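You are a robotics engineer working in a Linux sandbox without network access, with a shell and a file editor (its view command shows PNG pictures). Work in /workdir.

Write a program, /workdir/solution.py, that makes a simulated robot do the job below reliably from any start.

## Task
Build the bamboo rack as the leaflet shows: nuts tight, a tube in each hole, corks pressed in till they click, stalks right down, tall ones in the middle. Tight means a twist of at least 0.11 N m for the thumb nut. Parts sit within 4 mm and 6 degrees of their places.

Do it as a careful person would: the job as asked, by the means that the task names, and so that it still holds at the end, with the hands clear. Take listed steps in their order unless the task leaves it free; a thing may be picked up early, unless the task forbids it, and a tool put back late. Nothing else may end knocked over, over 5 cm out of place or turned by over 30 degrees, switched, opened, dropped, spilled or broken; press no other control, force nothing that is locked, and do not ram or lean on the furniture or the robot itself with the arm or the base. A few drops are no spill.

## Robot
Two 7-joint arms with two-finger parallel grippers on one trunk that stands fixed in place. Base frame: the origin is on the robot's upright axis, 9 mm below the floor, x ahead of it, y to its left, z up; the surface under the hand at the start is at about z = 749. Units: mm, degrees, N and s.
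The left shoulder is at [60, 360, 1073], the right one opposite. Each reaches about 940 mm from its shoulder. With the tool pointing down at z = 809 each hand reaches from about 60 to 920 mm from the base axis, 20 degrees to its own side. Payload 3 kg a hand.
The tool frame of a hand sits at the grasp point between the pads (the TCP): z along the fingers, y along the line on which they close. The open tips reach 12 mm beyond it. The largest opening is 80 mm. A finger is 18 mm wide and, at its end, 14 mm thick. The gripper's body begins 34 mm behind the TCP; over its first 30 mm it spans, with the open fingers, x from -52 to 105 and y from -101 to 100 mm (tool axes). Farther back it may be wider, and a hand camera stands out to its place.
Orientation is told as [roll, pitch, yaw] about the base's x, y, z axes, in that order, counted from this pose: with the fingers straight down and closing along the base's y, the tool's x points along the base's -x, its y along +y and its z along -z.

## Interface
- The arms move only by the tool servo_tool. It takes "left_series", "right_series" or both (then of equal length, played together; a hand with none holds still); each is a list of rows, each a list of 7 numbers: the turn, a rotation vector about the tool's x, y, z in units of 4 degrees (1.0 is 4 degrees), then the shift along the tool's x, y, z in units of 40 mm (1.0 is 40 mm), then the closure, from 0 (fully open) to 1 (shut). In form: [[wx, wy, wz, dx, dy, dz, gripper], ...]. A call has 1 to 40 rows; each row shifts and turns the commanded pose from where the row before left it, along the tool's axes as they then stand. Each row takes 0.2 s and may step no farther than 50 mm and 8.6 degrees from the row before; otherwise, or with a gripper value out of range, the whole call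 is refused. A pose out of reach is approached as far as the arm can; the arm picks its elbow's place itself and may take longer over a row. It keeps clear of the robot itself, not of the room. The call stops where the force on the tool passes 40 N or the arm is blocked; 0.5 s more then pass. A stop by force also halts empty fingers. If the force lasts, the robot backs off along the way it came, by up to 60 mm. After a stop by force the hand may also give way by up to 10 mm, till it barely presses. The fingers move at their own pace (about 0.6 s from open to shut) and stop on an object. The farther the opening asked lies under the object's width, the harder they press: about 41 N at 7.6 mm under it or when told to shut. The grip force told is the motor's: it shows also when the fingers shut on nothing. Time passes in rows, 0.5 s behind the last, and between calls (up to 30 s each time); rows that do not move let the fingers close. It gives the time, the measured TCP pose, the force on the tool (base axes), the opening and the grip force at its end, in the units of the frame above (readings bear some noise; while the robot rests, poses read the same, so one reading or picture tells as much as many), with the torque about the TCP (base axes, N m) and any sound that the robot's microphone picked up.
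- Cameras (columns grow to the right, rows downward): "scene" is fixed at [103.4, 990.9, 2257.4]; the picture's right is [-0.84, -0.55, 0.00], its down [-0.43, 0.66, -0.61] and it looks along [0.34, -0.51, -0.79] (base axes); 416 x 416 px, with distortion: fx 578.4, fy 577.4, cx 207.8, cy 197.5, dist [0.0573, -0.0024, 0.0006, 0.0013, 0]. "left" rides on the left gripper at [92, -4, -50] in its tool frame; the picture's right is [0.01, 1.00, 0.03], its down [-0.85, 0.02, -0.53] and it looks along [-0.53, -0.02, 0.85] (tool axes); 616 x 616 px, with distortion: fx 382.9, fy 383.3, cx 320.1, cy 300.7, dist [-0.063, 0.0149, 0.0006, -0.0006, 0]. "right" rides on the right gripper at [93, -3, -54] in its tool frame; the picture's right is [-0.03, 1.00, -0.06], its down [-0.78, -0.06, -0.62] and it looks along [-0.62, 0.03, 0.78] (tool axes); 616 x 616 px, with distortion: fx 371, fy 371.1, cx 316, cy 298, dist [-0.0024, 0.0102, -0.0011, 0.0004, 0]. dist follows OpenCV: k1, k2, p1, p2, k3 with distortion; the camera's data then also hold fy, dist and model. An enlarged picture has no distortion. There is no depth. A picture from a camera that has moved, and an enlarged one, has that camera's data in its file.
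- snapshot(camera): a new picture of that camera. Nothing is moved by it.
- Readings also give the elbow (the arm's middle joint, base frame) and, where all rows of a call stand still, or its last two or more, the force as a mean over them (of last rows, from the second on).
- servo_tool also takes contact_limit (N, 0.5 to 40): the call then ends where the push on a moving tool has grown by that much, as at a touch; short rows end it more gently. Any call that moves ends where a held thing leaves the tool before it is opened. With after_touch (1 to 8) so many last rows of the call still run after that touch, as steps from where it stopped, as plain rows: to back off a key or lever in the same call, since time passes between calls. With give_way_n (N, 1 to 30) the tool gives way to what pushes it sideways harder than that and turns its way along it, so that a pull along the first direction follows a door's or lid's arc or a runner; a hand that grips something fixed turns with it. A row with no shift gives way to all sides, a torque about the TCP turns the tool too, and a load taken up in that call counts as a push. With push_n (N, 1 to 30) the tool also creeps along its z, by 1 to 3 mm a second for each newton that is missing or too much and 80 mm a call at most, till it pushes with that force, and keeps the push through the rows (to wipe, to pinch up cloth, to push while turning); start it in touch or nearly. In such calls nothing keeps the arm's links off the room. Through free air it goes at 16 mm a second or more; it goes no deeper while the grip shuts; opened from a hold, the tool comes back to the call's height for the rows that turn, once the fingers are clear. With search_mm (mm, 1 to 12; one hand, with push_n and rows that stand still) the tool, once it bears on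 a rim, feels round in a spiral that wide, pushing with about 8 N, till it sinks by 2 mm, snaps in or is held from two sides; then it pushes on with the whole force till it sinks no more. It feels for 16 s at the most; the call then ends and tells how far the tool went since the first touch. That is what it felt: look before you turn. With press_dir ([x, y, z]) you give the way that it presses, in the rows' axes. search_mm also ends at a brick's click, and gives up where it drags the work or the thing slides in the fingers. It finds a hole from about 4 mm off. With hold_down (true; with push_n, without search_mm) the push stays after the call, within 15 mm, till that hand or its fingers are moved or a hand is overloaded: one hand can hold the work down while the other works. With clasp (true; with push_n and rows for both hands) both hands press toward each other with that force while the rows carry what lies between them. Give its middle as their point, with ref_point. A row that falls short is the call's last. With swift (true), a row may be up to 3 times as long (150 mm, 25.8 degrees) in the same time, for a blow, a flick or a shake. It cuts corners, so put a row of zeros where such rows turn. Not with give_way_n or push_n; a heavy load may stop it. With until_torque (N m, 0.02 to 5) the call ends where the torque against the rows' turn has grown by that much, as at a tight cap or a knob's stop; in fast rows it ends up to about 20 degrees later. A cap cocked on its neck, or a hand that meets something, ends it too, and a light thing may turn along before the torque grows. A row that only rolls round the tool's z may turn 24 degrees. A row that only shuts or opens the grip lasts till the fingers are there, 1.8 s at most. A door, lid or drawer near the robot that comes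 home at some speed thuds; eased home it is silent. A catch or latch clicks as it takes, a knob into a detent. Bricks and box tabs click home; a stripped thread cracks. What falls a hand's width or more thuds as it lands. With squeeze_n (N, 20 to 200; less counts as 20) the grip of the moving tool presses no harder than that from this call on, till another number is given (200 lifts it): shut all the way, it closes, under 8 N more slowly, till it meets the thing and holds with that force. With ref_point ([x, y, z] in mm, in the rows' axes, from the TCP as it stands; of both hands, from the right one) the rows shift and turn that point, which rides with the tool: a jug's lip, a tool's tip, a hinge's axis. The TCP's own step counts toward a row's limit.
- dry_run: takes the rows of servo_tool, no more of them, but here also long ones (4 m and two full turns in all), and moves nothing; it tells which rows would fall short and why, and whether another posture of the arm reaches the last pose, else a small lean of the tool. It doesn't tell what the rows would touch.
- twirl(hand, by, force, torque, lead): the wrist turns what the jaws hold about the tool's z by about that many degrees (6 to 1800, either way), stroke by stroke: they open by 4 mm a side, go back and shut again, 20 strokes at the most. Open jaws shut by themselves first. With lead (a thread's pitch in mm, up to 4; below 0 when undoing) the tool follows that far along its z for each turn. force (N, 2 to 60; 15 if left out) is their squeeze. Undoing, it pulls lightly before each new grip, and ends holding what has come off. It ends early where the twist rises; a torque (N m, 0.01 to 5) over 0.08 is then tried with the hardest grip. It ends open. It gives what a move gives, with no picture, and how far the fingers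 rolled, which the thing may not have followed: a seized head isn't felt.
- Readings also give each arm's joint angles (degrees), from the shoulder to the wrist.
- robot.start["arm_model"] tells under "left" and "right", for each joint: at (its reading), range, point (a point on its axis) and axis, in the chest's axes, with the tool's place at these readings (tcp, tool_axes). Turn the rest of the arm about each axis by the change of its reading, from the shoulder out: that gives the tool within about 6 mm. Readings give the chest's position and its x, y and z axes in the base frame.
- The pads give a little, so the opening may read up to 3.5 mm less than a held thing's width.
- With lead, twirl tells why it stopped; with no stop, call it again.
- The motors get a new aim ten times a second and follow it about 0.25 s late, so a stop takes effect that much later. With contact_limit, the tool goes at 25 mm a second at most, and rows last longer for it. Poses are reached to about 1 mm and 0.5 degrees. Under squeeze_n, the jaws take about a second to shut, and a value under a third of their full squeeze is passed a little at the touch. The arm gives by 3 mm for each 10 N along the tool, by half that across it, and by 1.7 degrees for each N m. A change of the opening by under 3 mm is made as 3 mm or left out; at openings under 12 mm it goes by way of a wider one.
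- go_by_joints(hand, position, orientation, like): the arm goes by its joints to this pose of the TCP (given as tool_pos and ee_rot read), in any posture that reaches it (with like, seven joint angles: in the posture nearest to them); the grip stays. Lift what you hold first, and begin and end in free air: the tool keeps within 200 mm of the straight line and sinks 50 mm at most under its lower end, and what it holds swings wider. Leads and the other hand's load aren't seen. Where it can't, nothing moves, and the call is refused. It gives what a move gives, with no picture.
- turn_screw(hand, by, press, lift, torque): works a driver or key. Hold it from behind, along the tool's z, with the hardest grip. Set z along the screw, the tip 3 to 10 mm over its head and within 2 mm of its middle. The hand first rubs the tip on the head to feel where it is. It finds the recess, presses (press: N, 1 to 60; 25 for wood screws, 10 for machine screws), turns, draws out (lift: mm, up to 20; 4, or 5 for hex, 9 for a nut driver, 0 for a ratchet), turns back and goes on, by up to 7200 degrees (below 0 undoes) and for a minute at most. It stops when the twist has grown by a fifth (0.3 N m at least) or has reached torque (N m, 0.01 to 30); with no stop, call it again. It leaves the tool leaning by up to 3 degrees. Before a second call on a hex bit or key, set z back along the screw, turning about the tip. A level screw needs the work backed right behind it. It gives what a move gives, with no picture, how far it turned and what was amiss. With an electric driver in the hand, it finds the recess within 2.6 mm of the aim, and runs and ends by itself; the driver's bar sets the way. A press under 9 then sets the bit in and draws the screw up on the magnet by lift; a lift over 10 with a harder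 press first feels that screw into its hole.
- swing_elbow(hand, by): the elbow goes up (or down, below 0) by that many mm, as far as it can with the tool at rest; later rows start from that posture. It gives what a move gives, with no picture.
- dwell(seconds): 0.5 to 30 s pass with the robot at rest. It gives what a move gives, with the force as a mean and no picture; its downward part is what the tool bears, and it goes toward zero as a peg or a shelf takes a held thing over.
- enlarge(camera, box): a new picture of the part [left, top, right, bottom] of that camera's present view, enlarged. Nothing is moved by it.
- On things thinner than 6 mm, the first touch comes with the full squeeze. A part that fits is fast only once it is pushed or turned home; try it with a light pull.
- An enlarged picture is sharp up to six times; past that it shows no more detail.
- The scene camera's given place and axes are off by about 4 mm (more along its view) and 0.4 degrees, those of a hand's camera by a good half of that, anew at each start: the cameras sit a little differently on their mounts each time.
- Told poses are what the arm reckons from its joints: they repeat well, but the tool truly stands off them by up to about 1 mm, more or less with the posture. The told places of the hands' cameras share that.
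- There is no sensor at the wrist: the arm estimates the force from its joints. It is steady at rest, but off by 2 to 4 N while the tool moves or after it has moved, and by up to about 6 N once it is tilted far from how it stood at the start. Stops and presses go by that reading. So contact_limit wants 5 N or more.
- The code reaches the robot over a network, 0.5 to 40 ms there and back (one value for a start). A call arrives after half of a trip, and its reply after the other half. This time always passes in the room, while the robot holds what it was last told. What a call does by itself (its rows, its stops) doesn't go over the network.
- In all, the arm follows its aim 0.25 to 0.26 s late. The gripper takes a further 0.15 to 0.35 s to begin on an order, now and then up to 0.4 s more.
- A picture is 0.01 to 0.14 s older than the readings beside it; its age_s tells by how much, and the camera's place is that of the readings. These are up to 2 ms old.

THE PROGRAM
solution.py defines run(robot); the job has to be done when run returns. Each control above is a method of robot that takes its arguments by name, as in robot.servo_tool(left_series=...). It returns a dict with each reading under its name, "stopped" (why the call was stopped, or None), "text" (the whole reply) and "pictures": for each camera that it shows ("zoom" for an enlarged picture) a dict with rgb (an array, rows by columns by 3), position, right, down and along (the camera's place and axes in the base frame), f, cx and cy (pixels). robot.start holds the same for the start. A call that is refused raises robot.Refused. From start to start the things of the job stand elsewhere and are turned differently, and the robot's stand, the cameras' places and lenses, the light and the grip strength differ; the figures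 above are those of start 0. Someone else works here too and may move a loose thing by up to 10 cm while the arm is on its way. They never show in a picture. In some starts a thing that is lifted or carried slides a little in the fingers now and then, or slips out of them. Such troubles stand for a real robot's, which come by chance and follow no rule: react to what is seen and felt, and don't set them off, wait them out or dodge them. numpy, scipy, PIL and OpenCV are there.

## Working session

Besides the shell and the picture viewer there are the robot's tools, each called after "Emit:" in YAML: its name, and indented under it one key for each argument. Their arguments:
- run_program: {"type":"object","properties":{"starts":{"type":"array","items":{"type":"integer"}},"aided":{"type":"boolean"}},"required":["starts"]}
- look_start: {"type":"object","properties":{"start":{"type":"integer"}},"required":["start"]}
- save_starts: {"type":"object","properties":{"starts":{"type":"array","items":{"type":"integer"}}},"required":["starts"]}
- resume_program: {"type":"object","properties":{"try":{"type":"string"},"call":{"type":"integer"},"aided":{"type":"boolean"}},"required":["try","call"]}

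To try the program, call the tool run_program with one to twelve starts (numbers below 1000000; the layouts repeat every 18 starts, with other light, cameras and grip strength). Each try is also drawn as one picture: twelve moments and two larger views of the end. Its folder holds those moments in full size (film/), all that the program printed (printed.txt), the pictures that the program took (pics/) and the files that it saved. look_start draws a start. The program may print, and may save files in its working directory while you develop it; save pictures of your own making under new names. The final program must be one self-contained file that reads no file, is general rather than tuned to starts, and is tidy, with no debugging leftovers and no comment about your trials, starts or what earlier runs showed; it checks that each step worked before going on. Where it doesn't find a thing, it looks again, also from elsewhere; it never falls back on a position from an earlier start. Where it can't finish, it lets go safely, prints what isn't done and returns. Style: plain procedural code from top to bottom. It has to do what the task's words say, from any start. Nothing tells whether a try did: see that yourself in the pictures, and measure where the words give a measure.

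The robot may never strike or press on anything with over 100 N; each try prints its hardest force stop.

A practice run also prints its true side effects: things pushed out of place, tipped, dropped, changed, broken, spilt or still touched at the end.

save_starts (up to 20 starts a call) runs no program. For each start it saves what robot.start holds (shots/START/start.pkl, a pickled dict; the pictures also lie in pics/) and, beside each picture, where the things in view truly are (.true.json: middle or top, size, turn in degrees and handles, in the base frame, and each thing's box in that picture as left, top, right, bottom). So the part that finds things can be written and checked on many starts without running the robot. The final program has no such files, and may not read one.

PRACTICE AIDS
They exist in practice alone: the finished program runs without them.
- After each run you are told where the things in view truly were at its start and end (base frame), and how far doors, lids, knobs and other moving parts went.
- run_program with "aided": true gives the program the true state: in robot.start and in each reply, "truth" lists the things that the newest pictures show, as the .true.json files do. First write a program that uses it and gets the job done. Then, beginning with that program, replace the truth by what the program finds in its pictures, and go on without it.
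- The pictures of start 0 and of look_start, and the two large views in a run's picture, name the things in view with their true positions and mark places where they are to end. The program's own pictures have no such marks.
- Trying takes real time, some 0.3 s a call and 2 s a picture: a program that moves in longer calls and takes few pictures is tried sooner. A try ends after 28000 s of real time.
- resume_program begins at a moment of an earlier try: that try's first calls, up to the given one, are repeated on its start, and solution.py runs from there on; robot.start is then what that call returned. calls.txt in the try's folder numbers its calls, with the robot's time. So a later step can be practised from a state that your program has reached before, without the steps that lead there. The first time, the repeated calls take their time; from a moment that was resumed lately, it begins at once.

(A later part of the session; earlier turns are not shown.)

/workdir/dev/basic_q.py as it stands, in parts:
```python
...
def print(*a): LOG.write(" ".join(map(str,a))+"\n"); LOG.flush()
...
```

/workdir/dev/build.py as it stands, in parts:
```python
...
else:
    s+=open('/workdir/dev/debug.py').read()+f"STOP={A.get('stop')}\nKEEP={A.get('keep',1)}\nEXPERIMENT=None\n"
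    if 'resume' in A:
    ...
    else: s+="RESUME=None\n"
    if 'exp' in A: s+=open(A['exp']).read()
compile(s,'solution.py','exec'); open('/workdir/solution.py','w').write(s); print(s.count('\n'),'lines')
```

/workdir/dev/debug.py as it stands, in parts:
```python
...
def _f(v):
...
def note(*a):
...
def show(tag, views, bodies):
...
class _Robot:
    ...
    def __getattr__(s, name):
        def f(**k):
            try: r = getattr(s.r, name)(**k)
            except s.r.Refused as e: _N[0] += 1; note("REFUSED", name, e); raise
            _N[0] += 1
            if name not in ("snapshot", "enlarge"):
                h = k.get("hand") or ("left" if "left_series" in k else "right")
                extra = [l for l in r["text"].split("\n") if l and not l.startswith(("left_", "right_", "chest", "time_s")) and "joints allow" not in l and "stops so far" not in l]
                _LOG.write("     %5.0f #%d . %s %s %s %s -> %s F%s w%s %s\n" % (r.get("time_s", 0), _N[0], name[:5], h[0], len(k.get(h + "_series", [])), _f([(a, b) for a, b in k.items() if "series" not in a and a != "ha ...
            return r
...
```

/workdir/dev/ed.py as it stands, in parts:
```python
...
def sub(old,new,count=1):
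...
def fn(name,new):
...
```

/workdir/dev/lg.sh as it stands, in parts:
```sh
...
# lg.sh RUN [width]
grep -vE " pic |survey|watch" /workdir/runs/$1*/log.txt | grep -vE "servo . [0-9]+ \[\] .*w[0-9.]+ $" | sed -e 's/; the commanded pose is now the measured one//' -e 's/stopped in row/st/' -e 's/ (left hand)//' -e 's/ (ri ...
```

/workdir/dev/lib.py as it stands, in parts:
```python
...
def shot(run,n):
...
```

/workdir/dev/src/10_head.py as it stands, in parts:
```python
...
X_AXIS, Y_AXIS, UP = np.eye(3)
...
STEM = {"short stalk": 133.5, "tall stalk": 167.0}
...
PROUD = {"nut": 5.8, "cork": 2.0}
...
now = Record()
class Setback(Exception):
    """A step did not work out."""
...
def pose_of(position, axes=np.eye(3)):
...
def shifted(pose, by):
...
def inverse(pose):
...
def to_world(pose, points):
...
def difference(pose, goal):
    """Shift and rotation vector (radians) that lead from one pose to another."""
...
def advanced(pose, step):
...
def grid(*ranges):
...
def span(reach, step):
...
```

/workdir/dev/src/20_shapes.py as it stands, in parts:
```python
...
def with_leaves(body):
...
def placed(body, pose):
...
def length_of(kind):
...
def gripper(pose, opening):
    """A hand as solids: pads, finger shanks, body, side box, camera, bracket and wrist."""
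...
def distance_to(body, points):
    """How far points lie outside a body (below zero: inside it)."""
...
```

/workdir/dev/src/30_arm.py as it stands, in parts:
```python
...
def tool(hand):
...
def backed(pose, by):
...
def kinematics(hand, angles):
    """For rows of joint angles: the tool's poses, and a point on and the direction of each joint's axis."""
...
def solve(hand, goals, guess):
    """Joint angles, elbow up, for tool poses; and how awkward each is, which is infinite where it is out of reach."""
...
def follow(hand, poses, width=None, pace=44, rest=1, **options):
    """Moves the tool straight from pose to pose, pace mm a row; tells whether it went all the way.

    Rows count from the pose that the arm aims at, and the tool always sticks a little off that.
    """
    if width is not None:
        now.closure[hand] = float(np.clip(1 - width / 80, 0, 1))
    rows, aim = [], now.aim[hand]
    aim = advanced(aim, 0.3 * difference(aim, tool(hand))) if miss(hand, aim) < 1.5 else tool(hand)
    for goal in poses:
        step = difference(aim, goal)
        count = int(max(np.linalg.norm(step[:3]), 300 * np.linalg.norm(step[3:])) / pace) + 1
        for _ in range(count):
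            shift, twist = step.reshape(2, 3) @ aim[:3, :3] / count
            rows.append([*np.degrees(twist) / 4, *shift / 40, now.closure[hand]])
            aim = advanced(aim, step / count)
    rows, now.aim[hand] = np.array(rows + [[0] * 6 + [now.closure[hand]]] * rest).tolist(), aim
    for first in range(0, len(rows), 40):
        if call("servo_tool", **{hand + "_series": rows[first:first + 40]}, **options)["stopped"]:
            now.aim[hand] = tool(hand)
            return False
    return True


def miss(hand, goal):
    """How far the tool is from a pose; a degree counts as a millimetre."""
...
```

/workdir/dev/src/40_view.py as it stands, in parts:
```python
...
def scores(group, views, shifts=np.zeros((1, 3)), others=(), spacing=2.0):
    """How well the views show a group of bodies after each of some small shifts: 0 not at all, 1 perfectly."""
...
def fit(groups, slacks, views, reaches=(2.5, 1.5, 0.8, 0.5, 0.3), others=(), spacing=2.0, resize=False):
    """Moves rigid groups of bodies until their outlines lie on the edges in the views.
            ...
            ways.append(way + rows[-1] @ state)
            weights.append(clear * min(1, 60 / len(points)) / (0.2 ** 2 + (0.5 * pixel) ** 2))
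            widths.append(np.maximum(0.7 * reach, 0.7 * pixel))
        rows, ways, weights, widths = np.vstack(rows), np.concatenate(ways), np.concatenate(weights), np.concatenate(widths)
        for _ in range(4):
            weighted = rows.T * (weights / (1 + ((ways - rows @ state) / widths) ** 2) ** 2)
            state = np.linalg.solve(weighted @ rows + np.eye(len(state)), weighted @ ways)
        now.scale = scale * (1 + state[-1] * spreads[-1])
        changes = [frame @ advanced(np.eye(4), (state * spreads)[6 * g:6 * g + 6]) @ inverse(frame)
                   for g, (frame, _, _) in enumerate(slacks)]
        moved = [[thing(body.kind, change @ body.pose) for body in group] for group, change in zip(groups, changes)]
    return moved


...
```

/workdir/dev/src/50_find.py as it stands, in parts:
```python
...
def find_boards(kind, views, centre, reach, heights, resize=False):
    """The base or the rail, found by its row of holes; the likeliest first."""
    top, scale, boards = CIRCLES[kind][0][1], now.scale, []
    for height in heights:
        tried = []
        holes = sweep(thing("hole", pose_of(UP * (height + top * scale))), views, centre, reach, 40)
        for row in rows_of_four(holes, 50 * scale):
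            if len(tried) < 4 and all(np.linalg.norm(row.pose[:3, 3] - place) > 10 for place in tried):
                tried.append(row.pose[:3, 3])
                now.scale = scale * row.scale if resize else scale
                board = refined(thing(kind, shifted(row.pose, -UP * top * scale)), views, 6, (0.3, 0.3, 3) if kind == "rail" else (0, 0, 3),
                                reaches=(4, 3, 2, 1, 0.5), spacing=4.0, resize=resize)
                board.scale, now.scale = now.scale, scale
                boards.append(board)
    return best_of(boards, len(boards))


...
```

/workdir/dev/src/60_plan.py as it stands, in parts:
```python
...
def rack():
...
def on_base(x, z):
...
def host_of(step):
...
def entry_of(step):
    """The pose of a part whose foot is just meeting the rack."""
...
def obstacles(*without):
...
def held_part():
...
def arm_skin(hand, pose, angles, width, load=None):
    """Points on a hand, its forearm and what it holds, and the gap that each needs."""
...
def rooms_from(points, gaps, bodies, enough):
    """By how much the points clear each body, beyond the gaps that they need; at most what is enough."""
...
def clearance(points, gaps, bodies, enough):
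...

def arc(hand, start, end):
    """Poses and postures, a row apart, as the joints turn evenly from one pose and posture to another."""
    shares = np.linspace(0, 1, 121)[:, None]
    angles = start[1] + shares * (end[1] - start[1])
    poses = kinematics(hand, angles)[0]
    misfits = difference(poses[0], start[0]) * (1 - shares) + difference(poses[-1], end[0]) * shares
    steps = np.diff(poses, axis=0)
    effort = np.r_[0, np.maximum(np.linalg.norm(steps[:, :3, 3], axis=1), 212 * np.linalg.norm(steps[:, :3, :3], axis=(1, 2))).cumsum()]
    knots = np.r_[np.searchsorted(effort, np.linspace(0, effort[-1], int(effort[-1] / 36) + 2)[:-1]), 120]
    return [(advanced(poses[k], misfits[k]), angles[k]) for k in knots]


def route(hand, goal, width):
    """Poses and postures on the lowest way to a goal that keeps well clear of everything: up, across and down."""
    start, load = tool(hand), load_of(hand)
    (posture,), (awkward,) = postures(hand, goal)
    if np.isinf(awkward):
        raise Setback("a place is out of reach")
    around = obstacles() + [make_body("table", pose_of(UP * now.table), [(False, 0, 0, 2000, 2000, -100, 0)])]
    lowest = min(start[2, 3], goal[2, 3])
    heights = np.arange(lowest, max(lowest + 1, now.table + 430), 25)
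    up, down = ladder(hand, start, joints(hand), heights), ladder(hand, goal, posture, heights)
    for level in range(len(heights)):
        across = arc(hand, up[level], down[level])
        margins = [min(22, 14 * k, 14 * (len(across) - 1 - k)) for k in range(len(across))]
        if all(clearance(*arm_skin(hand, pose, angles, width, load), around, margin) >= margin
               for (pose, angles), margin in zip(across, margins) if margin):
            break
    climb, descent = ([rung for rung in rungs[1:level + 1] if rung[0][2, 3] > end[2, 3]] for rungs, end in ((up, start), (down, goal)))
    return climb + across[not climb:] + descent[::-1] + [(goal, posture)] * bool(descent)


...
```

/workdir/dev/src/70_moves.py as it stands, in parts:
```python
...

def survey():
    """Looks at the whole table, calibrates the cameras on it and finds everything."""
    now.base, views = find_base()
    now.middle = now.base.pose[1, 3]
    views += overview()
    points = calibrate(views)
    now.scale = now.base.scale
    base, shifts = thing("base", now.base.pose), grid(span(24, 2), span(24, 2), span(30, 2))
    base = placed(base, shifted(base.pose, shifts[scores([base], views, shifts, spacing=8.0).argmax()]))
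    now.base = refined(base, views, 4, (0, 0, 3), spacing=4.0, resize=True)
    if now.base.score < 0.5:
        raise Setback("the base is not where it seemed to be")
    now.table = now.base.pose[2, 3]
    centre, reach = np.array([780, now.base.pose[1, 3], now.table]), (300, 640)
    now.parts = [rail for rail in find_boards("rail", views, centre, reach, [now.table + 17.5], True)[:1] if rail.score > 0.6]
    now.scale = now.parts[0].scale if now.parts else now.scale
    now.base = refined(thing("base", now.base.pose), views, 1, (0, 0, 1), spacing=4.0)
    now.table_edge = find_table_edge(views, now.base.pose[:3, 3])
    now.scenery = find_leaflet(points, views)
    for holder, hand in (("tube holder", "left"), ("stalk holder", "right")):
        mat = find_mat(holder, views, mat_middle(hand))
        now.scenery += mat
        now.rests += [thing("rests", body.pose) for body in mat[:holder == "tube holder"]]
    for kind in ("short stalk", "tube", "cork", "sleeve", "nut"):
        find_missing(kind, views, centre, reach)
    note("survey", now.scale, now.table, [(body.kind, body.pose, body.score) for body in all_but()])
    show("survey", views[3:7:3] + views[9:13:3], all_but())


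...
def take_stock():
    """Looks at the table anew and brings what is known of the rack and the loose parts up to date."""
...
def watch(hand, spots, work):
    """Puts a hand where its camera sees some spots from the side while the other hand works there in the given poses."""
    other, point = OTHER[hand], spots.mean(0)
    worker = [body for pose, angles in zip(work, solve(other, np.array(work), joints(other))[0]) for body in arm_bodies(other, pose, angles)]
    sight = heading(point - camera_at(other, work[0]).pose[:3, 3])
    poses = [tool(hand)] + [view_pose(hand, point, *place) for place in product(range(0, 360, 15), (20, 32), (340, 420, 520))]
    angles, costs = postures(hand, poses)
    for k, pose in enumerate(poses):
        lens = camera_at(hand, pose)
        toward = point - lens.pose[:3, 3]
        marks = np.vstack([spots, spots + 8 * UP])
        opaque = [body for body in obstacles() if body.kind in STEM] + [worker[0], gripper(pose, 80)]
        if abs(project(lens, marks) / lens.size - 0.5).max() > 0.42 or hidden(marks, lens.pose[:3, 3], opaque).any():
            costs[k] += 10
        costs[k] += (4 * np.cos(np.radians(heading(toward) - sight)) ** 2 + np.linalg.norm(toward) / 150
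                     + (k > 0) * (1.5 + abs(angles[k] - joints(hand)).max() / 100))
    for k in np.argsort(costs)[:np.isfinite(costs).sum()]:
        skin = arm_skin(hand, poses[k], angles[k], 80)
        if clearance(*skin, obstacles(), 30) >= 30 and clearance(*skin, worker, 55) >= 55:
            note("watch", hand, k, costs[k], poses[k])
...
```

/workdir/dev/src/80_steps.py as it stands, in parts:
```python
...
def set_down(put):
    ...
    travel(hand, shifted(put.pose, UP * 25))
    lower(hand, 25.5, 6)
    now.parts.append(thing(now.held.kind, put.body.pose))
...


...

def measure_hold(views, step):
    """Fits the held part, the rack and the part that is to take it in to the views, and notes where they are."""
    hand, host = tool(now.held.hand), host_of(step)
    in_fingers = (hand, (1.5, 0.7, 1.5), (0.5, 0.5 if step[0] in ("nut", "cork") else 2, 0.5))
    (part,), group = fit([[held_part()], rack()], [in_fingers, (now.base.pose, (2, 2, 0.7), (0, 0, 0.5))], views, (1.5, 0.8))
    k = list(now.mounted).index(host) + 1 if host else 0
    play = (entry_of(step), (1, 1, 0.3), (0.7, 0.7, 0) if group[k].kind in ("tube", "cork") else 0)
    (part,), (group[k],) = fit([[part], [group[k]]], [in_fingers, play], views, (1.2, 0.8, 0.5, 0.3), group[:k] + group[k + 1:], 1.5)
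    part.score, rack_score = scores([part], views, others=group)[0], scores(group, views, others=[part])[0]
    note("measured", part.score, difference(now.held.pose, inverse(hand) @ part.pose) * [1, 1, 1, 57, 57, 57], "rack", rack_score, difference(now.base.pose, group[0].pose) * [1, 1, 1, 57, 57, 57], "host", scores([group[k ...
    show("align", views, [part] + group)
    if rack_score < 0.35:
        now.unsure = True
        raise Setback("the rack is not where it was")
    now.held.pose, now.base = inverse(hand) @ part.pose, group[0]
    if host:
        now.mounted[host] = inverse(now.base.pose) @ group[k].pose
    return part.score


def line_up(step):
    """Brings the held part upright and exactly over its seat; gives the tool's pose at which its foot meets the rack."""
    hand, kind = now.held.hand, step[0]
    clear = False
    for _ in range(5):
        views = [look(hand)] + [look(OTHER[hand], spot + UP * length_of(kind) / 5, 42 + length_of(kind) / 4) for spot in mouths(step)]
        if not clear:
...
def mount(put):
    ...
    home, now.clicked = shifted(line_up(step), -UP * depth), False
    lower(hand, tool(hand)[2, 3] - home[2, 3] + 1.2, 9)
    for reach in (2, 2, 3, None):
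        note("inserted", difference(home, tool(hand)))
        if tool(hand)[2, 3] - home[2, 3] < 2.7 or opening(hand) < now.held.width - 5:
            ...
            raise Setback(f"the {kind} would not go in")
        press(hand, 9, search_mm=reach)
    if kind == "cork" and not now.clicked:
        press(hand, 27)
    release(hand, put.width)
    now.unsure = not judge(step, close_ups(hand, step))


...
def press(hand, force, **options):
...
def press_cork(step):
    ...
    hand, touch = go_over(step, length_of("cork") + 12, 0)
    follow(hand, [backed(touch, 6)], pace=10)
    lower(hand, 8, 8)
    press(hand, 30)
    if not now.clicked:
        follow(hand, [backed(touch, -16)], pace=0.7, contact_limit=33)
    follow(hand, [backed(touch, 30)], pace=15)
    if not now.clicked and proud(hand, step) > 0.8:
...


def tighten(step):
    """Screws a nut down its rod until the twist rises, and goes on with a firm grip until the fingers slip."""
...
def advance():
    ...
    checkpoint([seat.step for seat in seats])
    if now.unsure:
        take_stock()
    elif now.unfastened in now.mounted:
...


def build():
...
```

```bash
cd /workdir/dev; python3 - <<'EOF'
from ed import *
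sub('''        changes = [frame @ advanced(np.eye(4), (state * spreads)[6 * g:6 * g + 6]) @ inverse(frame)
                   for g, (frame, _, _) in enumerate(slacks)]
''','''        steps = [(state * spreads)[6 * g:6 * g + 6].reshape(2, 3) @ frame[:3, :3].T for g, (frame, _, _) in enumerate(slacks)]
        changes = [advanced(pose_of(frame[:3, 3]), step.ravel()) @ pose_of(-frame[:3, 3]) for (frame, _, _), step in zip(slacks, steps)]
''')
EOF
python3 - <<'EOF'
from lib import *
V,B=shot('020_start19',58); held=now.held; goal=tool('right')
V,B=shot('020_start19',57); now.held=held
now.parts=[p for p in now.parts if np.linalg.norm(p.pose[:3,3]-B[0].pose[:3,3])>10]
print([(p.kind,_f(p.pose)) for p in now.parts] if 0 else '')
now.read['right_tool_pos']=[791.9,-327,924.1]
for pose,a in route('right',goal,11):
    r=rooms_from(*arm_skin('right',pose,a,11,held),[with_leaves(p) for p in now.parts],200)
    print(pose[:3,3].round(),pose[:3,2].round(1),a.round(),r.min().round())
EOF
```

```text
[ 792. -327.  949.] [0.2 1.  0. ] [-19.  54.   7.  77.  83.  90.  50.] 47.0
[ 792. -327.  974.] [0.2 1.  0. ] [-19.  51.   7.  78.  83.  90.  51.] 47.0
[ 792. -327.  999.] [0.2 1.  0. ] [-19.  49.   6.  79.  84.  90.  53.] 52.0
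[ 792. -327. 1024.] [0.2 1.  0. ] [-18.  46.   6.  80.  84.  91.  54.] 57.0
[ 792. -327. 1049.] [0.2 1.  0. ] [-18.  44.   6.  80.  84.  91.  56.] 57.0
[ 792. -327. 1074.] [0.2 1.  0. ] [-18.  42.   6.  80.  85.  91.  58.] 57.0
[ 792. -327. 1099.] [0.2 1.  0. ] [-18.  40.   6.  80.  85.  91.  60.] 59.0
[ 792. -327. 1124.] [0.2 1.  0. ] [-18.  38.   5.  80.  85.  92.  62.] 69.0
[ 792. -327. 1149.] [0.2 1.  0. ] [-18.  37.   5.  79.  86.  92.  65.] 86.0
[ 792. -327. 1174.] [0.2 1.  0. ] [-18.  35.   5.  78.  86.  92.  67.] 106.0
[ 792. -327. 1174.] [0.2 1.  0. ] [-18.  35.   5.  78.  86.  92.  67.] 106.0
[ 781. -302. 1150.] [ 0.1  1.  -0.1] [-16.  35.   5.  79.  79.  91.  63.] 80.0
[ 771. -285. 1133.] [ 0.1  1.  -0.2] [-14.  34.   5.  80.  74.  90.  60.] 63.0
[ 761. -271. 1116.] [ 0.   1.  -0.3] [-12.  33.   5.  81.  69.  89.  57.] 49.0
[ 751. -259. 1101.] [-0.   0.9 -0.4] [-11.  33.   4.  81.  64.  88.  54.] 39.0
[ 741. -248. 1086.] [-0.1  0.9 -0.5] [-9. 32.  4. 82. 59. 87. 51.] 31.0
[ 731. -240. 1072.] [-0.1  0.8 -0.5] [-7. 32.  4. 83. 54. 86. 48.] 26.0
[ 721. -233. 1059.] [-0.2  0.8 -0.6] [-6. 31.  4. 84. 49. 85. 46.] 21.0
[ 712. -228. 1047.] [-0.2  0.7 -0.7] [-4. 30.  4. 85. 44. 84. 43.] 17.0
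[ 703. -224. 1036.] [-0.2  0.6 -0.7] [-2. 30.  4. 86. 39. 83. 40.] 14.0
[ 698. -222. 1030.] [-0.3  0.6 -0.8] [-1. 29.  4. 86. 36. 83. 38.] 12.0
[ 691. -221. 1022.] [-0.3  0.5 -0.8] [ 1. 29.  3. 87. 31. 82. 35.] 8.0
[ 685. -219. 1015.] [-0.3  0.4 -0.9] [ 2. 28.  3. 88. 25. 81. 32.] 3.0
[ 680. -219. 1009.] [-0.3  0.3 -0.9] [ 4. 27.  3. 89. 20. 80. 29.] -3.0
[ 677. -219. 1007.] [-0.3  0.3 -0.9] [ 5. 27.  3. 89. 17. 80. 27.] -7.0
[ 673. -219. 1003.] [-0.3  0.2 -0.9] [ 7. 26.  3. 90. 12. 79. 24.] -9.0
[ 671. -218. 1002.] [-0.3  0.1 -1. ] [ 8. 26.  3. 91.  7. 78. 21.] -5.0
[ 670. -218. 1001.] [-0.3  0.  -1. ] [10. 25.  3. 91.  4. 77. 19.] -3.0
[ 669. -218. 1002.] [-0.2 -0.1 -1. ] [11. 25.  2. 92. -1. 76. 16.] 6.0
[ 669. -216. 1004.] [-0.2 -0.1 -1. ] [13. 24.  2. 93. -6. 75. 13.] 20.0
[ 669. -215. 1006.] [-0.2 -0.2 -1. ] [ 14.  24.   2.  94. -10.  75.  11.] 29.0
[ 671. -213. 1009.] [-0.1 -0.3 -1. ] [ 16.  23.   2.  95. -15.  74.   9.] 44.0
[ 672. -209. 1014.] [-0.  -0.3 -0.9] [ 17.  23.   2.  95. -20.  73.   6.] 59.0
[ 674. -206. 1018.] [-0.  -0.4 -0.9] [ 19.  22.   2.  96. -23.  72.   4.] 68.0
[ 676. -200. 1025.] [ 0.1 -0.4 -0.9] [ 20.  22.   1.  97. -28.  71.   1.] 82.0
[ 678. -196. 1029.] [ 0.1 -0.5 -0.9] [ 21.  21.   1.  97. -32.  71.  -1.] 91.0
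[ 681. -188. 1037.] [ 0.2 -0.5 -0.8] [ 23.  21.   1.  98. -37.  70.  -4.] 101.0
[ 682. -181. 1043.] [ 0.2 -0.6 -0.8] [ 24.  20.   1.  99. -40.  69.  -6.] 107.0
[ 685. -171. 1052.] [ 0.3 -0.6 -0.8] [ 26.  20.   1. 100. -45.  68.  -9.] 118.0
[ 686. -163. 1058.] [ 0.3 -0.6 -0.7] [ 27.  19.   1. 100. -48.  68. -11.] 127.0
[ 688. -150. 1068.] [ 0.4 -0.6 -0.7] [ 29.  19.   1. 101. -53.  67. -14.] 142.0
[ 688. -141. 1074.] [ 0.5 -0.6 -0.6] [ 30.  18.   1. 102. -57.  66. -16.] 152.0
[ 688. -126. 1084.] [ 0.5 -0.6 -0.6] [ 32.  18.   0. 102. -62.  65. -19.] 166.0
[ 688. -115. 1091.] [ 0.6 -0.6 -0.5] [ 33.  17.   0. 103. -65.  64. -21.] 176.0
[ 686.  -98. 1101.] [ 0.7 -0.6 -0.5] [ 34.  17.   0. 104. -70.  64. -24.] 192.0
[ 685.  -86. 1108.] [ 0.7 -0.5 -0.4] [ 35.  16.  -0. 104. -73.  63. -26.] 200.0
[ 681.  -67. 1117.] [ 0.8 -0.5 -0.4] [ 37.  16.  -0. 105. -78.  62. -28.] 200.0
[ 678.  -54. 1124.] [ 0.8 -0.5 -0.4] [ 38.  15.  -0. 106. -82.  61. -30.] 200.0
[ 672.  -33. 1133.] [ 0.9 -0.4 -0.3] [ 40.  15.  -0. 107. -87.  61. -33.] 200.0
[ 667.  -19. 1139.] [ 0.9 -0.4 -0.3] [ 41.  14.  -1. 107. -90.  60. -35.] 200.0
[ 658.    2. 1147.] [ 0.9 -0.3 -0.2] [ 43.  14.  -1. 108. -95.  59. -38.] 200.0
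[ 651.   16. 1152.] [ 1.  -0.3 -0.2] [ 44.  13.  -1. 108. -99.  58. -40.] 200.0
[ 640.   38. 1160.] [ 1.  -0.2 -0.1] [  46.   12.   -1.  109. -104.   57.  -43.] 200.0
[ 631.   52. 1164.] [ 1.  -0.1 -0.1] [  47.   12.   -1.  110. -107.   57.  -45.] 200.0
[ 617.   74. 1170.] [ 1.  -0.1 -0. ] [  48.   11.   -1.  111. -112.   56.  -48.] 200.0
[ 607.   88. 1174.] [ 1.  0. -0.] [  49.   11.   -1.  111. -115.   55.  -50.] 200.0
[ 607.   88. 1174.] [ 1.  0. -0.] [  49.   11.   -1.  111. -115.   55.  -50.] 200.0
[ 607.   88. 1149.] [ 1.  0. -0.] [  50.   13.   -2.  112. -117.   57.  -47.] 200.0
[ 607.   88. 1124.] [ 1.  0. -0.] [  50.   15.   -2.  113. -118.   58.  -44.] 200.0
[ 607.   88. 1099.] [ 1.  0. -0.] [  51.   17.   -2.  113. -119.   59.  -42.] 200.0
[ 607.   88. 1074.] [ 1.  0. -0.] [  51.   19.   -2.  114. -120.   61.  -39.] 200.0
[ 607.   88. 1049.] [ 1.  0. -0.] [  52.   22.   -3.  114. -121.   62.  -37.] 200.0
[ 607.   88. 1024.] [ 1.  0. -0.] [  52.   24.   -3.  114. -122.   63.  -34.] 200.0
[ 607.   88. 1004.] [ 1.  0. -0.] [  53.   26.   -3.  113. -122.   64.  -32.] 200.0
```

```bash
cd /workdir/dev; python3 - <<'EOF'
from ed import *
fn('arc','''
def arc(hand, start, end):
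    """Poses and postures, a row apart, as the joints turn from one pose and posture to another without the tool sagging."""
    shares = np.linspace(0, 1, 121)[:, None]
    angles = start[1] + shares * (end[1] - start[1])
    poses = kinematics(hand, angles)[0]
    misfits = difference(poses[0], start[0]) * (1 - shares) + difference(poses[-1], end[0]) * shares
    poses[:, 2, 3] = np.maximum(poses[:, 2, 3], np.linspace(poses[0, 2, 3], poses[-1, 2, 3], len(poses)))
    steps = np.diff(poses, axis=0)
    effort = np.maximum(np.linalg.norm(steps[:, :3, 3], axis=1), 212 * np.linalg.norm(steps[:, :3, :3], axis=(1, 2)))
    marks = np.linspace(0, effort.sum(), int(effort.sum() / 36) + 1, endpoint=False)
    knots = np.r_[np.searchsorted(np.r_[0, effort.cumsum()], marks), len(steps)]
    angles = solve(hand, poses[knots], angles[knots])[0]
    return list(zip(map(advanced, kinematics(hand, angles)[0], misfits[knots]), angles))
''')
sub('''    for level in range(len(heights)):
        across = arc(hand, up[level], down[level])
        margins = [min(22, 14 * k, 14 * (len(across) - 1 - k)) for k in range(len(across))]
        if all(clearance(*arm_skin(hand, pose, angles, width, load), around, margin) >= margin
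               for (pose, angles), margin in zip(across, margins) if margin):
            break
''','''    tried = []
    for level in range(len(heights)):
        across = arc(hand, up[level], down[level])
        margins = [min(22, 14 * k, 14 * (len(across) - 1 - k)) for k in range(len(across))]
        lack = max([margin - clearance(*arm_skin(hand, pose, angles, width, load), around, margin)
                    for (pose, angles), margin in zip(across, margins) if margin], default=0)
        tried.append((lack, level, across))
        if lack <= 0:
            break
    lack, level, across = min(tried)
    note("route", lack, level, len(across)) if lack > 0 else None
''')
sub('now.table + 430), 25)','now.table + 480), 25)')
sub('if miss(hand, aim) < 1.5 else','if miss(hand, aim) < 3 else')
sub('advanced(aim, 0.3 * difference','advanced(aim, 0.25 * difference')
fn('lower','''
def lower(hand, goal, limit):
    """Lowers the tool to a pose, slowly at first and at last, until it is there or meets something."""
    depth = max(tool(hand)[2, 3] - goal[2, 3], 0)
    heights = np.unique(np.clip(np.r_[0:6:2, 6:depth - 12:5, depth - np.arange(2, 13, 2)], 0, depth))
    return follow(hand, [shifted(goal, UP * height) for height in heights[::-1]], contact_limit=limit)
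''')
sub('lower(hand, 25.5, 6)','lower(hand, shifted(put.pose, -UP * 0.5), 6)')
sub('lower(hand, tool(hand)[2, 3] - home[2, 3] + 1.2, 9)','lower(hand, shifted(home, -UP * 1.2), 9)')
sub('for reach in (2, 2, 3, None):','for reach in (2, 2, 3, None) if kind in ("sleeve", "rail", "nut") else (5, None):')
sub('''        press(hand, 9, search_mm=reach)
    if kind == "cork" and not now.clicked:
        press(hand, 27)
''','''        follow(hand, [], rest=8, push_n=9, search_mm=reach, press_dir=(-UP @ home[:3, :3]).tolist())
        now.aim[hand] = tool(hand)
        if kind in STEM:
            lower(hand, shifted(tool(hand), UP * (home[2, 3] - 1.2 - tool(hand)[2, 3])), 9)
    if kind == "cork":
        click_in(hand)
''')
fn('press','''
def click_in(hand):
    """Presses on a cork harder and harder until it clicks, or until the fingers slide down it."""
    start = tool(hand)
    for force in (14, 21, 30):
        if not now.clicked and miss(hand, start) < 5:
            follow(hand, [shifted(start, -UP * (4 + force / 3))], pace=0.8, contact_limit=force)
''')
sub('''    follow(hand, [backed(touch, 6)], pace=10)
    lower(hand, 8, 8)
    press(hand, 30)
    if not now.clicked:
        follow(hand, [backed(touch, -16)], pace=0.7, contact_limit=33)
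''','''    lower(hand, backed(touch, -2), 8)
    click_in(hand)
''')
fn('measure_hold','''
def measure_hold(views, step):
    """Fits the held part, the rack and the part that is to take it in to the views, and notes where they are."""
    hand, host = tool(now.held.hand), host_of(step)
    in_fingers = (hand, (1.5, 0.7, 1.5), (0.5, 0.5 if step[0] in PROUD else 2, 0.5))
    on_table = (now.base.pose, (2, 2, 0.7), (0, 0, 0.5))
    (part,), others = fit([[held_part()], rack()], [in_fingers, on_table], views, (1.5, 0.8))
    base, rack_score = others[0], scores(others, views, others=[part])[0]
    taker = others.pop(list(now.mounted).index(host) + 1 if host else 0)
    loose = taker.kind in ("tube", "cork")
    if loose:
        taker, shifts = placed(taker, base.pose @ on_base(*host[1:])), grid(span(3, 0.5), span(3, 0.5), [0])
        taker.pose = shifted(taker.pose, shifts[scores([taker], views, shifts, [part, *others], 1.5).argmax()])
    play = (entry_of(step), (1, 1, 0.3), (loose, loose, 0))
    (part,), (taker,) = fit([[part], [taker]], [in_fingers, play], views, (1.2, 0.8, 0.5, 0.3), others, 1.5)
    part.score = scores([part], views, others=[taker, *others])[0]
    note("measured", part.score, difference(now.held.pose, inverse(hand) @ part.pose) * [1, 1, 1, 57, 57, 57], "rack", rack_score, difference(now.base.pose, base.pose)[[0, 1, 2, 5]] * [1, 1, 1, 57], "host", scores([taker], views, others=[part, *others])[0], (to_world(taker.pose, UP * length_of(taker.kind)) - to_world(base.pose @ on_base(*host[1:]), UP * length_of(taker.kind))) if host else "")
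    show("align", views, [part, taker, *others])
    if rack_score < 0.3:
        now.unsure = True
        raise Setback("the rack is not where it was")
    now.held.pose, now.base = inverse(hand) @ part.pose, base if host else taker
    if host:
        now.mounted[host] = inverse(base.pose) @ taker.pose
    return part.score
''')
sub('(loose, loose, 0))','(1.0 * loose, 1.0 * loose, 0))')
sub('''        opaque = [body for body in obstacles() if body.kind in STEM] + [worker[0], gripper(pose, 80)]
''','''        opaque = [body for body in obstacles() if body.kind in (*STEM, "cork") and distance_to(body, spots).min() > 5]
        opaque += [worker[0], gripper(pose, 80)]
''')
sub('marks = np.vstack([spots, spots + 8 * UP])','marks = np.vstack([spots - 10 * UP, spots + 8 * UP])')
sub('''    if now.unsure:
        take_stock()''','''    if not now.scenery:
        survey()
    elif now.unsure:
        take_stock()''')
sub('''    survey()
    build()''','''    build()''')
EOF
python3 - <<'EOF'
s=open('/workdir/dev/debug.py').read()
s=s.replace('''_f(r.get(h + "_tool_pos")), _f(r.get(h + "_contact_force"))''','''_f(r.get(h + "_tool_pos")) + " e" + _f(np.round(r[h + "_tool_pos"] - now.aim[h][:3, 3], 1)), _f(r.get(h + "_contact_force"))''')
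open('/workdir/dev/debug.py','w').write(s)
s=open('/workdir/dev/build.py').read()
s=s.replace("    if 'exp' in A:","    if 'fast' in A: s+='def tighten(step): pass\\n'\n    if 'exp' in A:")
open('/workdir/dev/build.py','w').write(s)
EOF
cat > sm.py <<'EOF'
"""sm.py RUN : one compact line per part"""
import sys,glob,re
for f in sorted(glob.glob(f'/workdir/runs/{sys.argv[1]}*/log.txt')):
    print('\n==',f.split('/')[-2],end=' ')
    for l in open(f):
        m=re.match(r'\s*(\d+)?\s+(\d+) #(\d+) (.*)',l)
        if not m: print(l.rstrip()[:150]); continue
        n,t=m[3],m[4]; w=t.split(); nums=lambda s:[float(x) for x in re.findall(r'-?\d+\.?\d*',s)]
        if w[0]=='plan': print('\n#%s %s %s%s'%(n,re.sub(r' lean ',' l',t[5:t.index('[')]).replace('left','L').replace('right','R').strip(),'h%d'%nums(t[t.index('['):])[2],'' if w[-1]=='True' else ' RELAY'),end=' ')
        elif w[0]=='sighted': v=nums(t); print('s%.2f'%v[0]+('(%.0f,%.0f)'%(v[1],v[2]) if abs(v[1])+abs(v[2])>3 else ''),end=' ')
        elif w[0]=='measured': v=nums(t); print('m%.2f/%.2f/%.2f'%(v[0],v[7],v[12])+('(slid %s)'%v[1:7] if max(map(abs,v[1:7]))>2.5 else ''),end=' ')
        elif w[0]=='inserted': print('i%.1f'%nums(t)[2],end=' ')
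        elif w[0]=='in': v=nums(t); print('p%.2f/%.1f'%(v[2],v[5]),end=' ')
        elif w[0] in('SETBACK','fell','route','touched','REFUSED','slid','rack'): print('['+(t[:90] if w[0] in ('SETBACK','REFUSED') else ' '.join(w[:3]))+' #'+n+']',end=' ')
        elif w[0]=='stock': print('[stock %d]'%t.count('<'),end=' ')
        elif w[0]=='survey': print('[survey %d]'%t.count('<'),end=' ')
        elif w[0]=='END': print('\nEND real',m[1],'sim',m[2])
        elif w[0]=='.':
            if 'rolled' in t: print('tw%d'%nums(t[t.index('rolled'):])[0]+('!' if 'stopped' in t else ''),end=' ')
            if 'heard' in t: print('<'+t[t.index('heard')+7:].split('|')[0].strip()+' #'+n+'>',end=' ')
            if 'passed its limit' in t: print('[FORCE %d #%s]'%(nums(t[t.index('passed its'):])[0],n),end=' ')
            elif 'stopped in' in t and 'CONTACT' not in t and 'sank' not in t: print('[%s #%s]'%(t[t.index('stopped in')+28:][:70],n),end=' ')
EOF
python3 build.py fast
```

```text
1842 lines
```

Emit:
run_program:
  starts: [21,24]

```text
start 21: the program ran to its end; ended at 773 s after 398 calls; force stops 0; side effects: ps stalk2 is still touched; picture: runs/021_start21/film.png
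truly, at the start (base frame, mm): rack base middle [650.0, 34.0, 791.0], turned 57.0 degrees; brass sleeve middle [864.0, 223.0, 771.0], turned -62.0 degrees; brass sleeve middle [816.0, 333.0, 779.0], turned -172.0 degrees; tube rail middle [685.0, 382.0, 769.0], turned 91.0 degrees; glass tube middle [754.0, 498.0, 802.0], turned 140.0 degrees; glass tube middle [831.0, 425.0, 795.0], turned 128.0 degrees; glass tube middle [818.0, 369.0, 802.0], turned -151.0 degrees; glass tube middle [779.0, 233.0, 795.0], turned -76.0 degrees; short bamboo stalk middle [783.0, -115.0, 840.0], turned -135.0 degrees; tall bamboo stalk middle [818.0, -241.0, 856.0], turned -165.0 degrees; tall bamboo stalk middle [819.0, -361.0, 763.0], turned -104.0 degrees; short bamboo stalk middle [780.0, -200.0, 840.0], turned -1.0 degrees; thumb nut middle [584.0, -123.0, 754.0], turned -97.0 degrees; thumb nut middle [610.0, -237.0, 762.0], turned 56.0 degrees; cork middle [663.0, -140.0, 765.0], turned 168.0 degrees; cork middle [711.0, -176.0, 765.0], turned -152.0 degrees
truly, at the end (base frame, mm): rack base middle [622.0, 36.0, 791.0], turned 96.0 degrees; brass sleeve middle [634.0, -72.0, 792.0], turned -65.0 degrees; tube rail middle [622.0, 36.0, 819.0], turned 96.0 degrees; glass tube middle [614.0, 109.0, 806.0], turned 91.0 degrees; glass tube middle [630.0, -35.0, 806.0], turned 91.0 degrees; glass tube middle [625.0, 13.0, 806.0], turned 150.0 degrees; glass tube middle [619.0, 61.0, 806.0], turned -101.0 degrees; short bamboo stalk middle [614.0, 109.0, 849.0], turned 166.0 degrees; tall bamboo stalk middle [716.0, -304.0, 1003.0], turned -80.0 degrees; tall bamboo stalk middle [820.0, -357.0, 762.0], turned -103.0 degrees; short bamboo stalk middle [780.0, -200.0, 840.0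], turned -1.0 degrees; thumb nut middle [634.0, -72.0, 836.0], turned -158.0 degrees; thumb nut middle [609.0, 144.0, 836.0], turned 86.0 degrees; cork middle [625.0, 13.0, 854.0], turned 162.0 degrees; cork middle [619.0, 61.0, 854.0], turned -100.0 degrees; cork middle [630.0, -35.0, 854.0], turned -173.0 degrees
Trying again: the jaws missed the short stalk
Trying again: the tall stalk would not go in
Trying again: the tall stalk would not go in
Trying again: the tall stalk would not go in
Trying again: there is no place for the tall stalk
Trying again: there is no place for the tall stalk

start 24: the program ran to its end; ended at 710 s after 382 calls; force stops 0; side effects: ps stalk4 is still touched; picture: runs/021_start24/film.png
truly, at the start (base frame, mm): rack base middle [717.0, -61.0, 778.0], turned 21.0 degrees; brass sleeve middle [600.0, 94.0, 756.0], turned 40.0 degrees; brass sleeve middle [586.0, 225.0, 764.0], turned 32.0 degrees; tube rail middle [701.0, 250.0, 754.0], turned -96.0 degrees; glass tube middle [868.0, 381.0, 781.0], turned -170.0 degrees; glass tube middle [794.0, 271.0, 789.0], turned -88.0 degrees; glass tube middle [832.0, 210.0, 789.0], turned 162.0 degrees; glass tube middle [877.0, 99.0, 781.0], turned -38.0 degrees; short bamboo stalk middle [791.0, -225.0, 746.0], turned 160.0 degrees; tall bamboo stalk middle [772.0, -367.0, 847.0], turned 121.0 degrees; tall bamboo stalk middle [832.0, -501.0, 742.0], turned 94.0 degrees; short bamboo stalk middle [809.0, -313.0, 830.0], turned 71.0 degrees; thumb nut middle [623.0, -277.0, 746.0], turned -119.0 degrees; thumb nut middle [593.0, -348.0, 746.0], turned 128.0 degrees; cork middle [739.0, -227.0, 750.0], turned 42.0 degrees; cork middle [688.0, -312.0, 750.0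], turned 155.0 degrees
truly, at the end (base frame, mm): rack base middle [604.0, -42.0, 778.0], turned 83.0 degrees; brass sleeve middle [591.0, -157.0, 778.0], turned 44.0 degrees; brass sleeve middle [618.0, 74.0, 778.0], turned 24.0 degrees; tube rail middle [604.0, -41.0, 807.0], turned -97.0 degrees; glass tube middle [601.0, -68.0, 793.0], turned 129.0 degrees; glass tube middle [614.0, 34.0, 793.0], turned -112.0 degrees; glass tube middle [608.0, -16.0, 793.0], turned 123.0 degrees; glass tube middle [595.0, -118.0, 793.0], turned 2.0 degrees; short bamboo stalk middle [791.0, -225.0, 746.0], turned 160.0 degrees; tall bamboo stalk middle [841.0, -271.0, 808.0], turned 164.0 degrees; tall bamboo stalk middle [832.0, -501.0, 742.0], turned 94.0 degrees; short bamboo stalk middle [704.0, -377.0, 992.0], turned -68.0 degrees; thumb nut middle [590.0, -157.0, 824.0], turned -91.0 degrees; thumb nut middle [618.0, 74.0, 824.0], turned 168.0 degrees; cork middle [600.0, -68.0, 844.0], turned 52.0 degrees; cork middle [608.0, -16.0, 844.0], turned -163.0 degrees
Trying again: the rack is not where it was
Trying again: the cork would not line up
Trying again: the short stalk would not go in
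Trying again: the short stalk would not go in
Trying again: the short stalk would not go in
Trying again: there is no place for the short stalk
```

```bash
cd /workdir; python3 dev/sm.py 021
```

```text
== 021_start21 [survey 29] s0.93 [slid 0.92 [2.73 #39] 
#39 sleeve L l-15 h40 s0.89 m0.68/0.65/0.65(slid [-0.24, 0.71, 0.2, 0.11, 2.59, -0.03]) m0.60/0.61/0.60 i0.6 p0.83/1.3 
#58 sleeve L l15 h40 s0.70 m0.68/0.76/0.76 i0.1 p0.86/1.3 
#75 rail L l0 h7 s0.95 m0.73/0.58/0.71 i0.8 p0.81/0.5 
#93 nut R l0 h14 s0.79 m0.54/0.81/0.84 m0.58/0.83/0.83 i1.6 p0.62/6.8 
#114 nut R l0 h14 s0.79 m0.73/0.82/0.86 m0.71/0.79/0.83 i0.8 p0.72/5.8 
#132 tube L l0 h84 s0.78 m0.51/0.73/0.78 m0.48/0.71/0.76 i0.6 p0.74/-0.4 
#153 tube L l0 h84 s0.81 m0.53/0.68/0.73 m0.57/0.66/0.72 i0.9 p0.74/-0.2 
#173 tube L l0 h84 s0.65 m0.46/0.64/0.71 m0.49/0.67/0.72 i1.3 p0.76/-0.6 
#193 tube L l0 h84 s0.71 m0.53/0.59/0.63 m0.48/0.57/0.60 i1.0 p0.74/-0.7 
#213 cork R l0 h21 s0.90 m0.75/0.71/0.75 m0.60/0.69/0.75 i0.4 <snap #232> p0.78/0.7 
#236 cork R l-15 h23 s0.90 m0.68/0.69/0.69 m0.66/0.70/0.61 i0.5 <snap #252> p0.86/0.4 
#256 cork R l15 h23 s0.87 m0.59/0.50/0.52 i-0.6 <snap #271> p0.80/-0.4 
#275 cork R l-15 h23 s0.91 m0.53/0.58/0.50 m0.57/0.59/0.46 i4.8 i-0.5 <snap #293> p0.64/0.3 
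#297 short stalk L l75 h115 s0.80 [SETBACK the jaws missed the short stalk #304] [rack 0.83 <[621.7 #334] [stock 4] 
#334 short stalk L l75 h115 s0.81 m0.69/0.67/0.76 m0.70/0.68/0.74 i2.0 p0.61/-0.2 
#353 tall stalk R l60 h148 s0.67 m0.76/0.49/0.67 m0.75/0.51/0.60 i99.4 i98.8 [SETBACK the tall stalk would not go in #373] m0.76/0.54/0.68 m0.77/0.52/0.63 i98.1 i97.4 [SETBACK the tall stalk would not go in #384] m0.57/0.56/0.58(slid [2.33, 2.02, 2.61, -0.47, 1.35, -0.73]) m0.54/0.57/0.64 i103.2 i101.5 [SETBACK the tall stalk would not go in #396] [SETBACK there is no place for the tall stalk #396] [SETBACK there is no place for the tall stalk #396] 
END real 1004 sim 773

== 021_start24 [survey 29] s0.91 [slid 0.92 [2.01 #39] 
#39 sleeve L l0 h43 s0.88 m0.89/0.87/0.87 m0.87/0.87/0.87 i0.5 p0.86/0.4 
#58 sleeve R l0 h43 s0.88 m0.87/0.86/0.86 m0.86/0.88/0.89 i0.9 p0.85/-0.1 
#79 rail L l0 h7 s0.93 m0.79/0.74/0.75 m0.79/0.68/0.72 i4.2 i0.1 p0.82/0.5 
#103 nut R l0 h14 s0.80 m0.60/0.78/0.80 m0.57/0.74/0.79 i0.3 p0.68/6.0 
#124 nut R l0 h14 s0.83 m0.49/0.81/0.83 m0.51/0.83/0.83 i6.2 i0.5 p0.65/5.5 
#143 tube L l0 h90 s0.70 [fell short 6.34 #150] m0.57/0.03/0.03 [SETBACK the rack is not where it was #158] [rack 0.86 <[604 #171] [stock 11] m0.68/0.70/0.77 i-0.7 p0.72/-0.9 
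#181 tube L l0 h90 s0.65 m0.68/0.64/0.72 m0.69/0.64/0.69 i0.1 p0.71/-0.9 
#201 tube L l-15 h89 s0.66 m0.49/0.57/0.64 m0.54/0.59/0.65 i0.3 p0.56/-0.9 
#221 tube L l30 h89 s0.74 m0.68/0.62/0.68 i0.0 p0.83/-0.8 
#238 cork R l0 h21 s0.91 m0.49/0.40/0.50 m0.61/0.45/0.51 i-0.4 <snap #257> p0.80/0.2 
#261 cork R l0 h21 s0.91 m0.42/0.43/0.48 i0.3 <snap #274> p0.71/0.3 
#278 cork R l0 h21 s0.88 m0.36/0.45/0.44 m0.38/0.46/0.42 i0.0 <snap #295> p0.77/0.0 
#299 cork R l0 h21 s0.91 m0.32/0.51/0.41 m0.33/0.49/0.37 m0.33/0.50/0.38 m0.30/0.49/0.39 m0.33/0.50/0.40 [SETBACK the cork would not line up #321] m0.36/0.56/0.37 i-0.9 <snap #328> p0.65/-0.2 
#332 short stalk R l60 h124 s0.71 m0.66/0.57/0.75 m0.59/0.57/0.62 i104.7 i104.0 [SETBACK the short stalk would not go in #349] m0.60/0.56/0.66 m0.57/0.53/0.67 i104.4 i103.7 [SETBACK the short stalk would not go in #360] m0.71/0.57/0.71 m0.68/0.58/0.75 m0.69/0.58/0.75 m0.67/0.57/0.75 m0.71/0.58/0.74 i104.6 i104.5 [SETBACK the short stalk would not go in #380] [SETBACK there is no place for the short stalk #380] 
END real 991 sim 710
```

```bash
cd /workdir; cat > dev/at.sh <<'EOF'
#!/bin/bash
# at.sh RUN from to [width]
awk -v a=$2 -v b=$3 '{for(i=1;i<=3;i++) if($i ~ /^#/){n=substr($i,2)+0; if(n>=a&&n<=b) print}}' /workdir/runs/$1*/log.txt | grep -vE "=====|stock|survey" | sed -e 's/; the commanded pose is now the measured one//' -e 's/stopped in row/st/' -e 's/ (left hand)//' -e 's/ (right hand)//' -e 's/contact_limit/CL/' -e 's/tool went since the first touch//' -e 's/^[^#]*//' -e 's/\. servo//' | cut -c1-${4:-170}
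EOF
chmod +x dev/at.sh; dev/at.sh 021_start24 143 158; echo; dev/at.sh 021_start24 332 349; echo; dev/at.sh 021_start21 297 304
```

```text
#143 in place [nut 112.5 77.5] 0.65 [-2.91 -1.67 5.54 -0.27 0.66 0]
#143 pic 22 check
#143 plan tube left lean 0 [0 0 90] pick <[793.9 271.7 828.4] z[-0.01 0 -1] x170> 41.8 8.16 put <[654.9 27.8 833.7] z[0 0 -1] x110> 41.8 7.91 True
#144  l 16 [] -> [794 273.2 882] e[-0.3 1.7 -1.4] F[0.1 -0.2 1] w42.2 
#145 sighted tube 0.7 [0.64 -0.05 0.13 0 -0 0]
#145 pic 23 pick
#146  l 2 [] -> [794.3 272.3 862.5] e[-0.5 0.8 -1] F[0 0.2 0.7] w42.2 
#147  l 10 [[CL 8]] -> [794 272.4 827.7] e[-0.5 0.7 -0.8] F[0.2 0.4 1.1] w42.2 
#148  l 2 [[squeeze_n 200]] -> [793.8 272.9 827.5] e[-0.6 1 -0.8] F[0.8 0.1 0.7] w27.4 
#149  l 5 [] -> [793.5 273.2 874.5] e[-0.3 0.3 -1] F[-0.2 -0.4 -1.1] w27.4 
#150  r 16 [] -> [385 -523.4 1148.1] e[5 -3.4 -1.9] F[0.3 0.2 -0.9] w34.6 
#150 fell short 6.34 [20.1 -45.5 -35.9 139.5 -25.1 81.2 -3.5] [-26.6 -36.7 -0 141.5 0 75.2 -26.6]
#151  r 2 [[CL 15]] -> [385.2 -523.3 1148.1] e[0.2 0.1 0] F[0.7 0 -0.9] w34.6 
#152 . go_by r 0 [[position [380 -520 1150]] [orientation [0 0 0]] [like [-26.6 -36.7 -0 141.5 0 75.2 -26.6]]] -> [380 -519.5 1149.5] e[-5 3.9 1.4] F[0.2 -0.8 0.5] w34.6 
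#153  r 2 [] -> [380 -520.4 1150.7] e[-0 -0.4 0.7] F[0.7 -0.2 0] w34.6 
#154  l 17 [] -> [654.9 28.1 913.7] e[-0 0.3 0.3] F[0.5 -0.8 0.1] w27.4 
#154 watch right 28 6.23 <[565.6 -136.6 986.7] z[0.23 0.41 -0.88] x-120>
#155  r 3 [] -> [455.9 -454.9 1126.2] e[-0.2 0.3 0.1] F[-1 0.3 -0.6] w34.6 
#156  r 12 [] -> [565 -136.6 986.4] e[-0.6 -0 -0.3] F[1.1 -0.7 -0.7] w80.2 
#158 measured 0.57 [-0.71 -0.45 -0.8 0.47 -0.75 0.01] rack 0.03 [-0.21 -0.64 -0.39 0.16] host 0.03 [-0.01 -0.16 -0.02]
#158 pic 24 align
#158 SETBACK the rack is not where it was

#332 in place [cork 75 99.4] 0.65 [0.37 -0.01 -0.2 -1.24 0.31 -0.01]
#332 pic 57 check
#332 plan short stalk right lean 60 [2.77 0 124.6] pick <[807.6 -311 861.9] z[0.56 -0.66 -0.5] x-49> 25.5 11.2 put <[617.2 33.5 873.2] z[-0.66 0.56 -0.5] x140> 25.5 9.96 
#333  r 17 [] -> [776.9 -274.7 889.7] e[-0.2 -0.2 0.2] F[0.5 -0.4 0.9] w25.5 
#334 sighted short stalk 0.71 [-0.95 -0.84 0.04 0 0 -0]
#334 pic 58 pick
#335  r 2 [] -> [787.8 -289.2 879.3] e[0.6 -0.6 -0.2] F[0.4 0.4 0.3] w25.5 
#336  r 10 [[CL 8]] -> [806.5 -311.4 862] e[-0.2 0.4 0] F[1.1 -0.3 1.7] w25.5 
#337  r 2 [[squeeze_n 20]] -> [806.5 -311.4 861.9] e[-0.1 0.3 -0.1] F[1.1 -0.3 1.6] w11.0 
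#338  r 5 [] -> [806.1 -311.9 909.6] e[-0.4 -0.5 -0.3] F[0.8 -0.1 0] w11.0 
#339  r 33 [] -> [617.7 33.2 993.3] e[0.5 -0.3 1.7] F[-0.8 0.5 -1] w11.0 
#339 watch left 0 2.15 <[543.9 145.7 975.5] z[0.17 -0.62 -0.77] x105>
#341 measured 0.66 [-0.26 0.38 -0.49 -0.08 -0.33 -0.13] rack 0.57 [-0.93 2.88 1.17 0.1] host 0.75 [0.29 -1.76 -0.1]
#341 pic 59 align
#341 error [-2.44 3.51 -14.3 0.01 0.57 0]
#342  r 2 [] -> [616.7 36.9 985.8] e[0.2 0.2 0.8] F[-1.1 0.9 -0.7] w11.0 
#344 measured 0.59 [-0.14 0.01 0 0.06 -0.06 0.11] rack 0.57 [-0.09 0.67 0.15 0.17] host 0.62 [0.78 -2.33 -0.17]
#344 pic 60 align
#344 error [-0.37 0.13 -6.63 0.21 0.09 0]
#345  r 2 [] -> [616.7 36.8 985.8] e[0.2 0.2 0.6] F[-1.3 2.1 -0.7] w11.0 
#346  r 30 [[CL 9]] -> [616.7 37.3 977.5] e[0.2 0.7 105.9] F[-1.5 0.7 2.1] w11.0 st 9: CONTACT
#346 inserted [0.17 0.73 104.7 0.01 -0 -0]
#347  r 8 [[push_n 9] [search_mm 5] [press_dir [-0.87 0 0.49]]] -> [612.8 38.7 977] e[-3.9 1.4 -0.5] F[0.3 0.2 5.9] w11.0 the right : [-4.3, 2.1, -0.4]
#348  r 28 [[CL 9]] -> [612.1 39.2 976.8] e[-0.7 0.5 105.2] F[-1.5 0.6 0.4] w11.0 st 4: CONTACT
#348 inserted [-4.43 2.63 104 0 -0.01 -0]
#349  r 4 [] -> [611.6 39.2 990.7] e[-0.5 0 -0.5] F[-0.5 1.8 -0.4] w11.0 
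#349 SETBACK the short stalk would not go in

#297 in place [cork 75 99.4] 0.64 [-0.29 0.61 0.3 -0.73 -0.03 -0]
#297 pic 51 check
#297 plan short stalk left lean 75 [3.09 0 115.9] pick <[782.1 -112.1 873.1] z[0.17 -0.95 -0.26] x-79> 24.7 10.3 put <[616.3 112 880.8] z[-0.74 -0.62 -0.26] x-140> 24.7 8
#298  r 19 [] -> [379.7 -520.8 1148.2] e[-0.3 -0.8 -1.8] F[1.6 0.1 1.1] w42.1 
#299  l 30 [] -> [773.1 -60.5 888.9] e[0.1 -0.6 1.3] F[1 -0.9 4.3] w24.6 
#300 sighted short stalk 0.8 [-2.15 0.76 0.06 -0 -0 0]
#300 pic 52 pick
#301  l 2 [] -> [775.1 -78.5 883.8] e[1 -0.4 1.4] F[0.4 -1.3 3.9] w24.6 
#302  l 10 [[CL 8]] -> [774.8 -84 881.7] e[-5.2 27.4 8.5] F[1 -1.3 4.2] w24.6 left hand out of reach, approached as far as the arm can: row 2 (row 2: joint 1, 2 at its en
#303  l 2 [[squeeze_n 20]] -> [774.2 -84.5 881.7] e[-0.6 -0.5 0] F[1.5 -1.4 4.3] w0.0 
#304  l 2 [] -> [774.2 -84.5 881.7] e[-0.4 -0.4 0] F[1.5 -1.2 4.1] w25.0 
#304 SETBACK the jaws missed the short stalk
```

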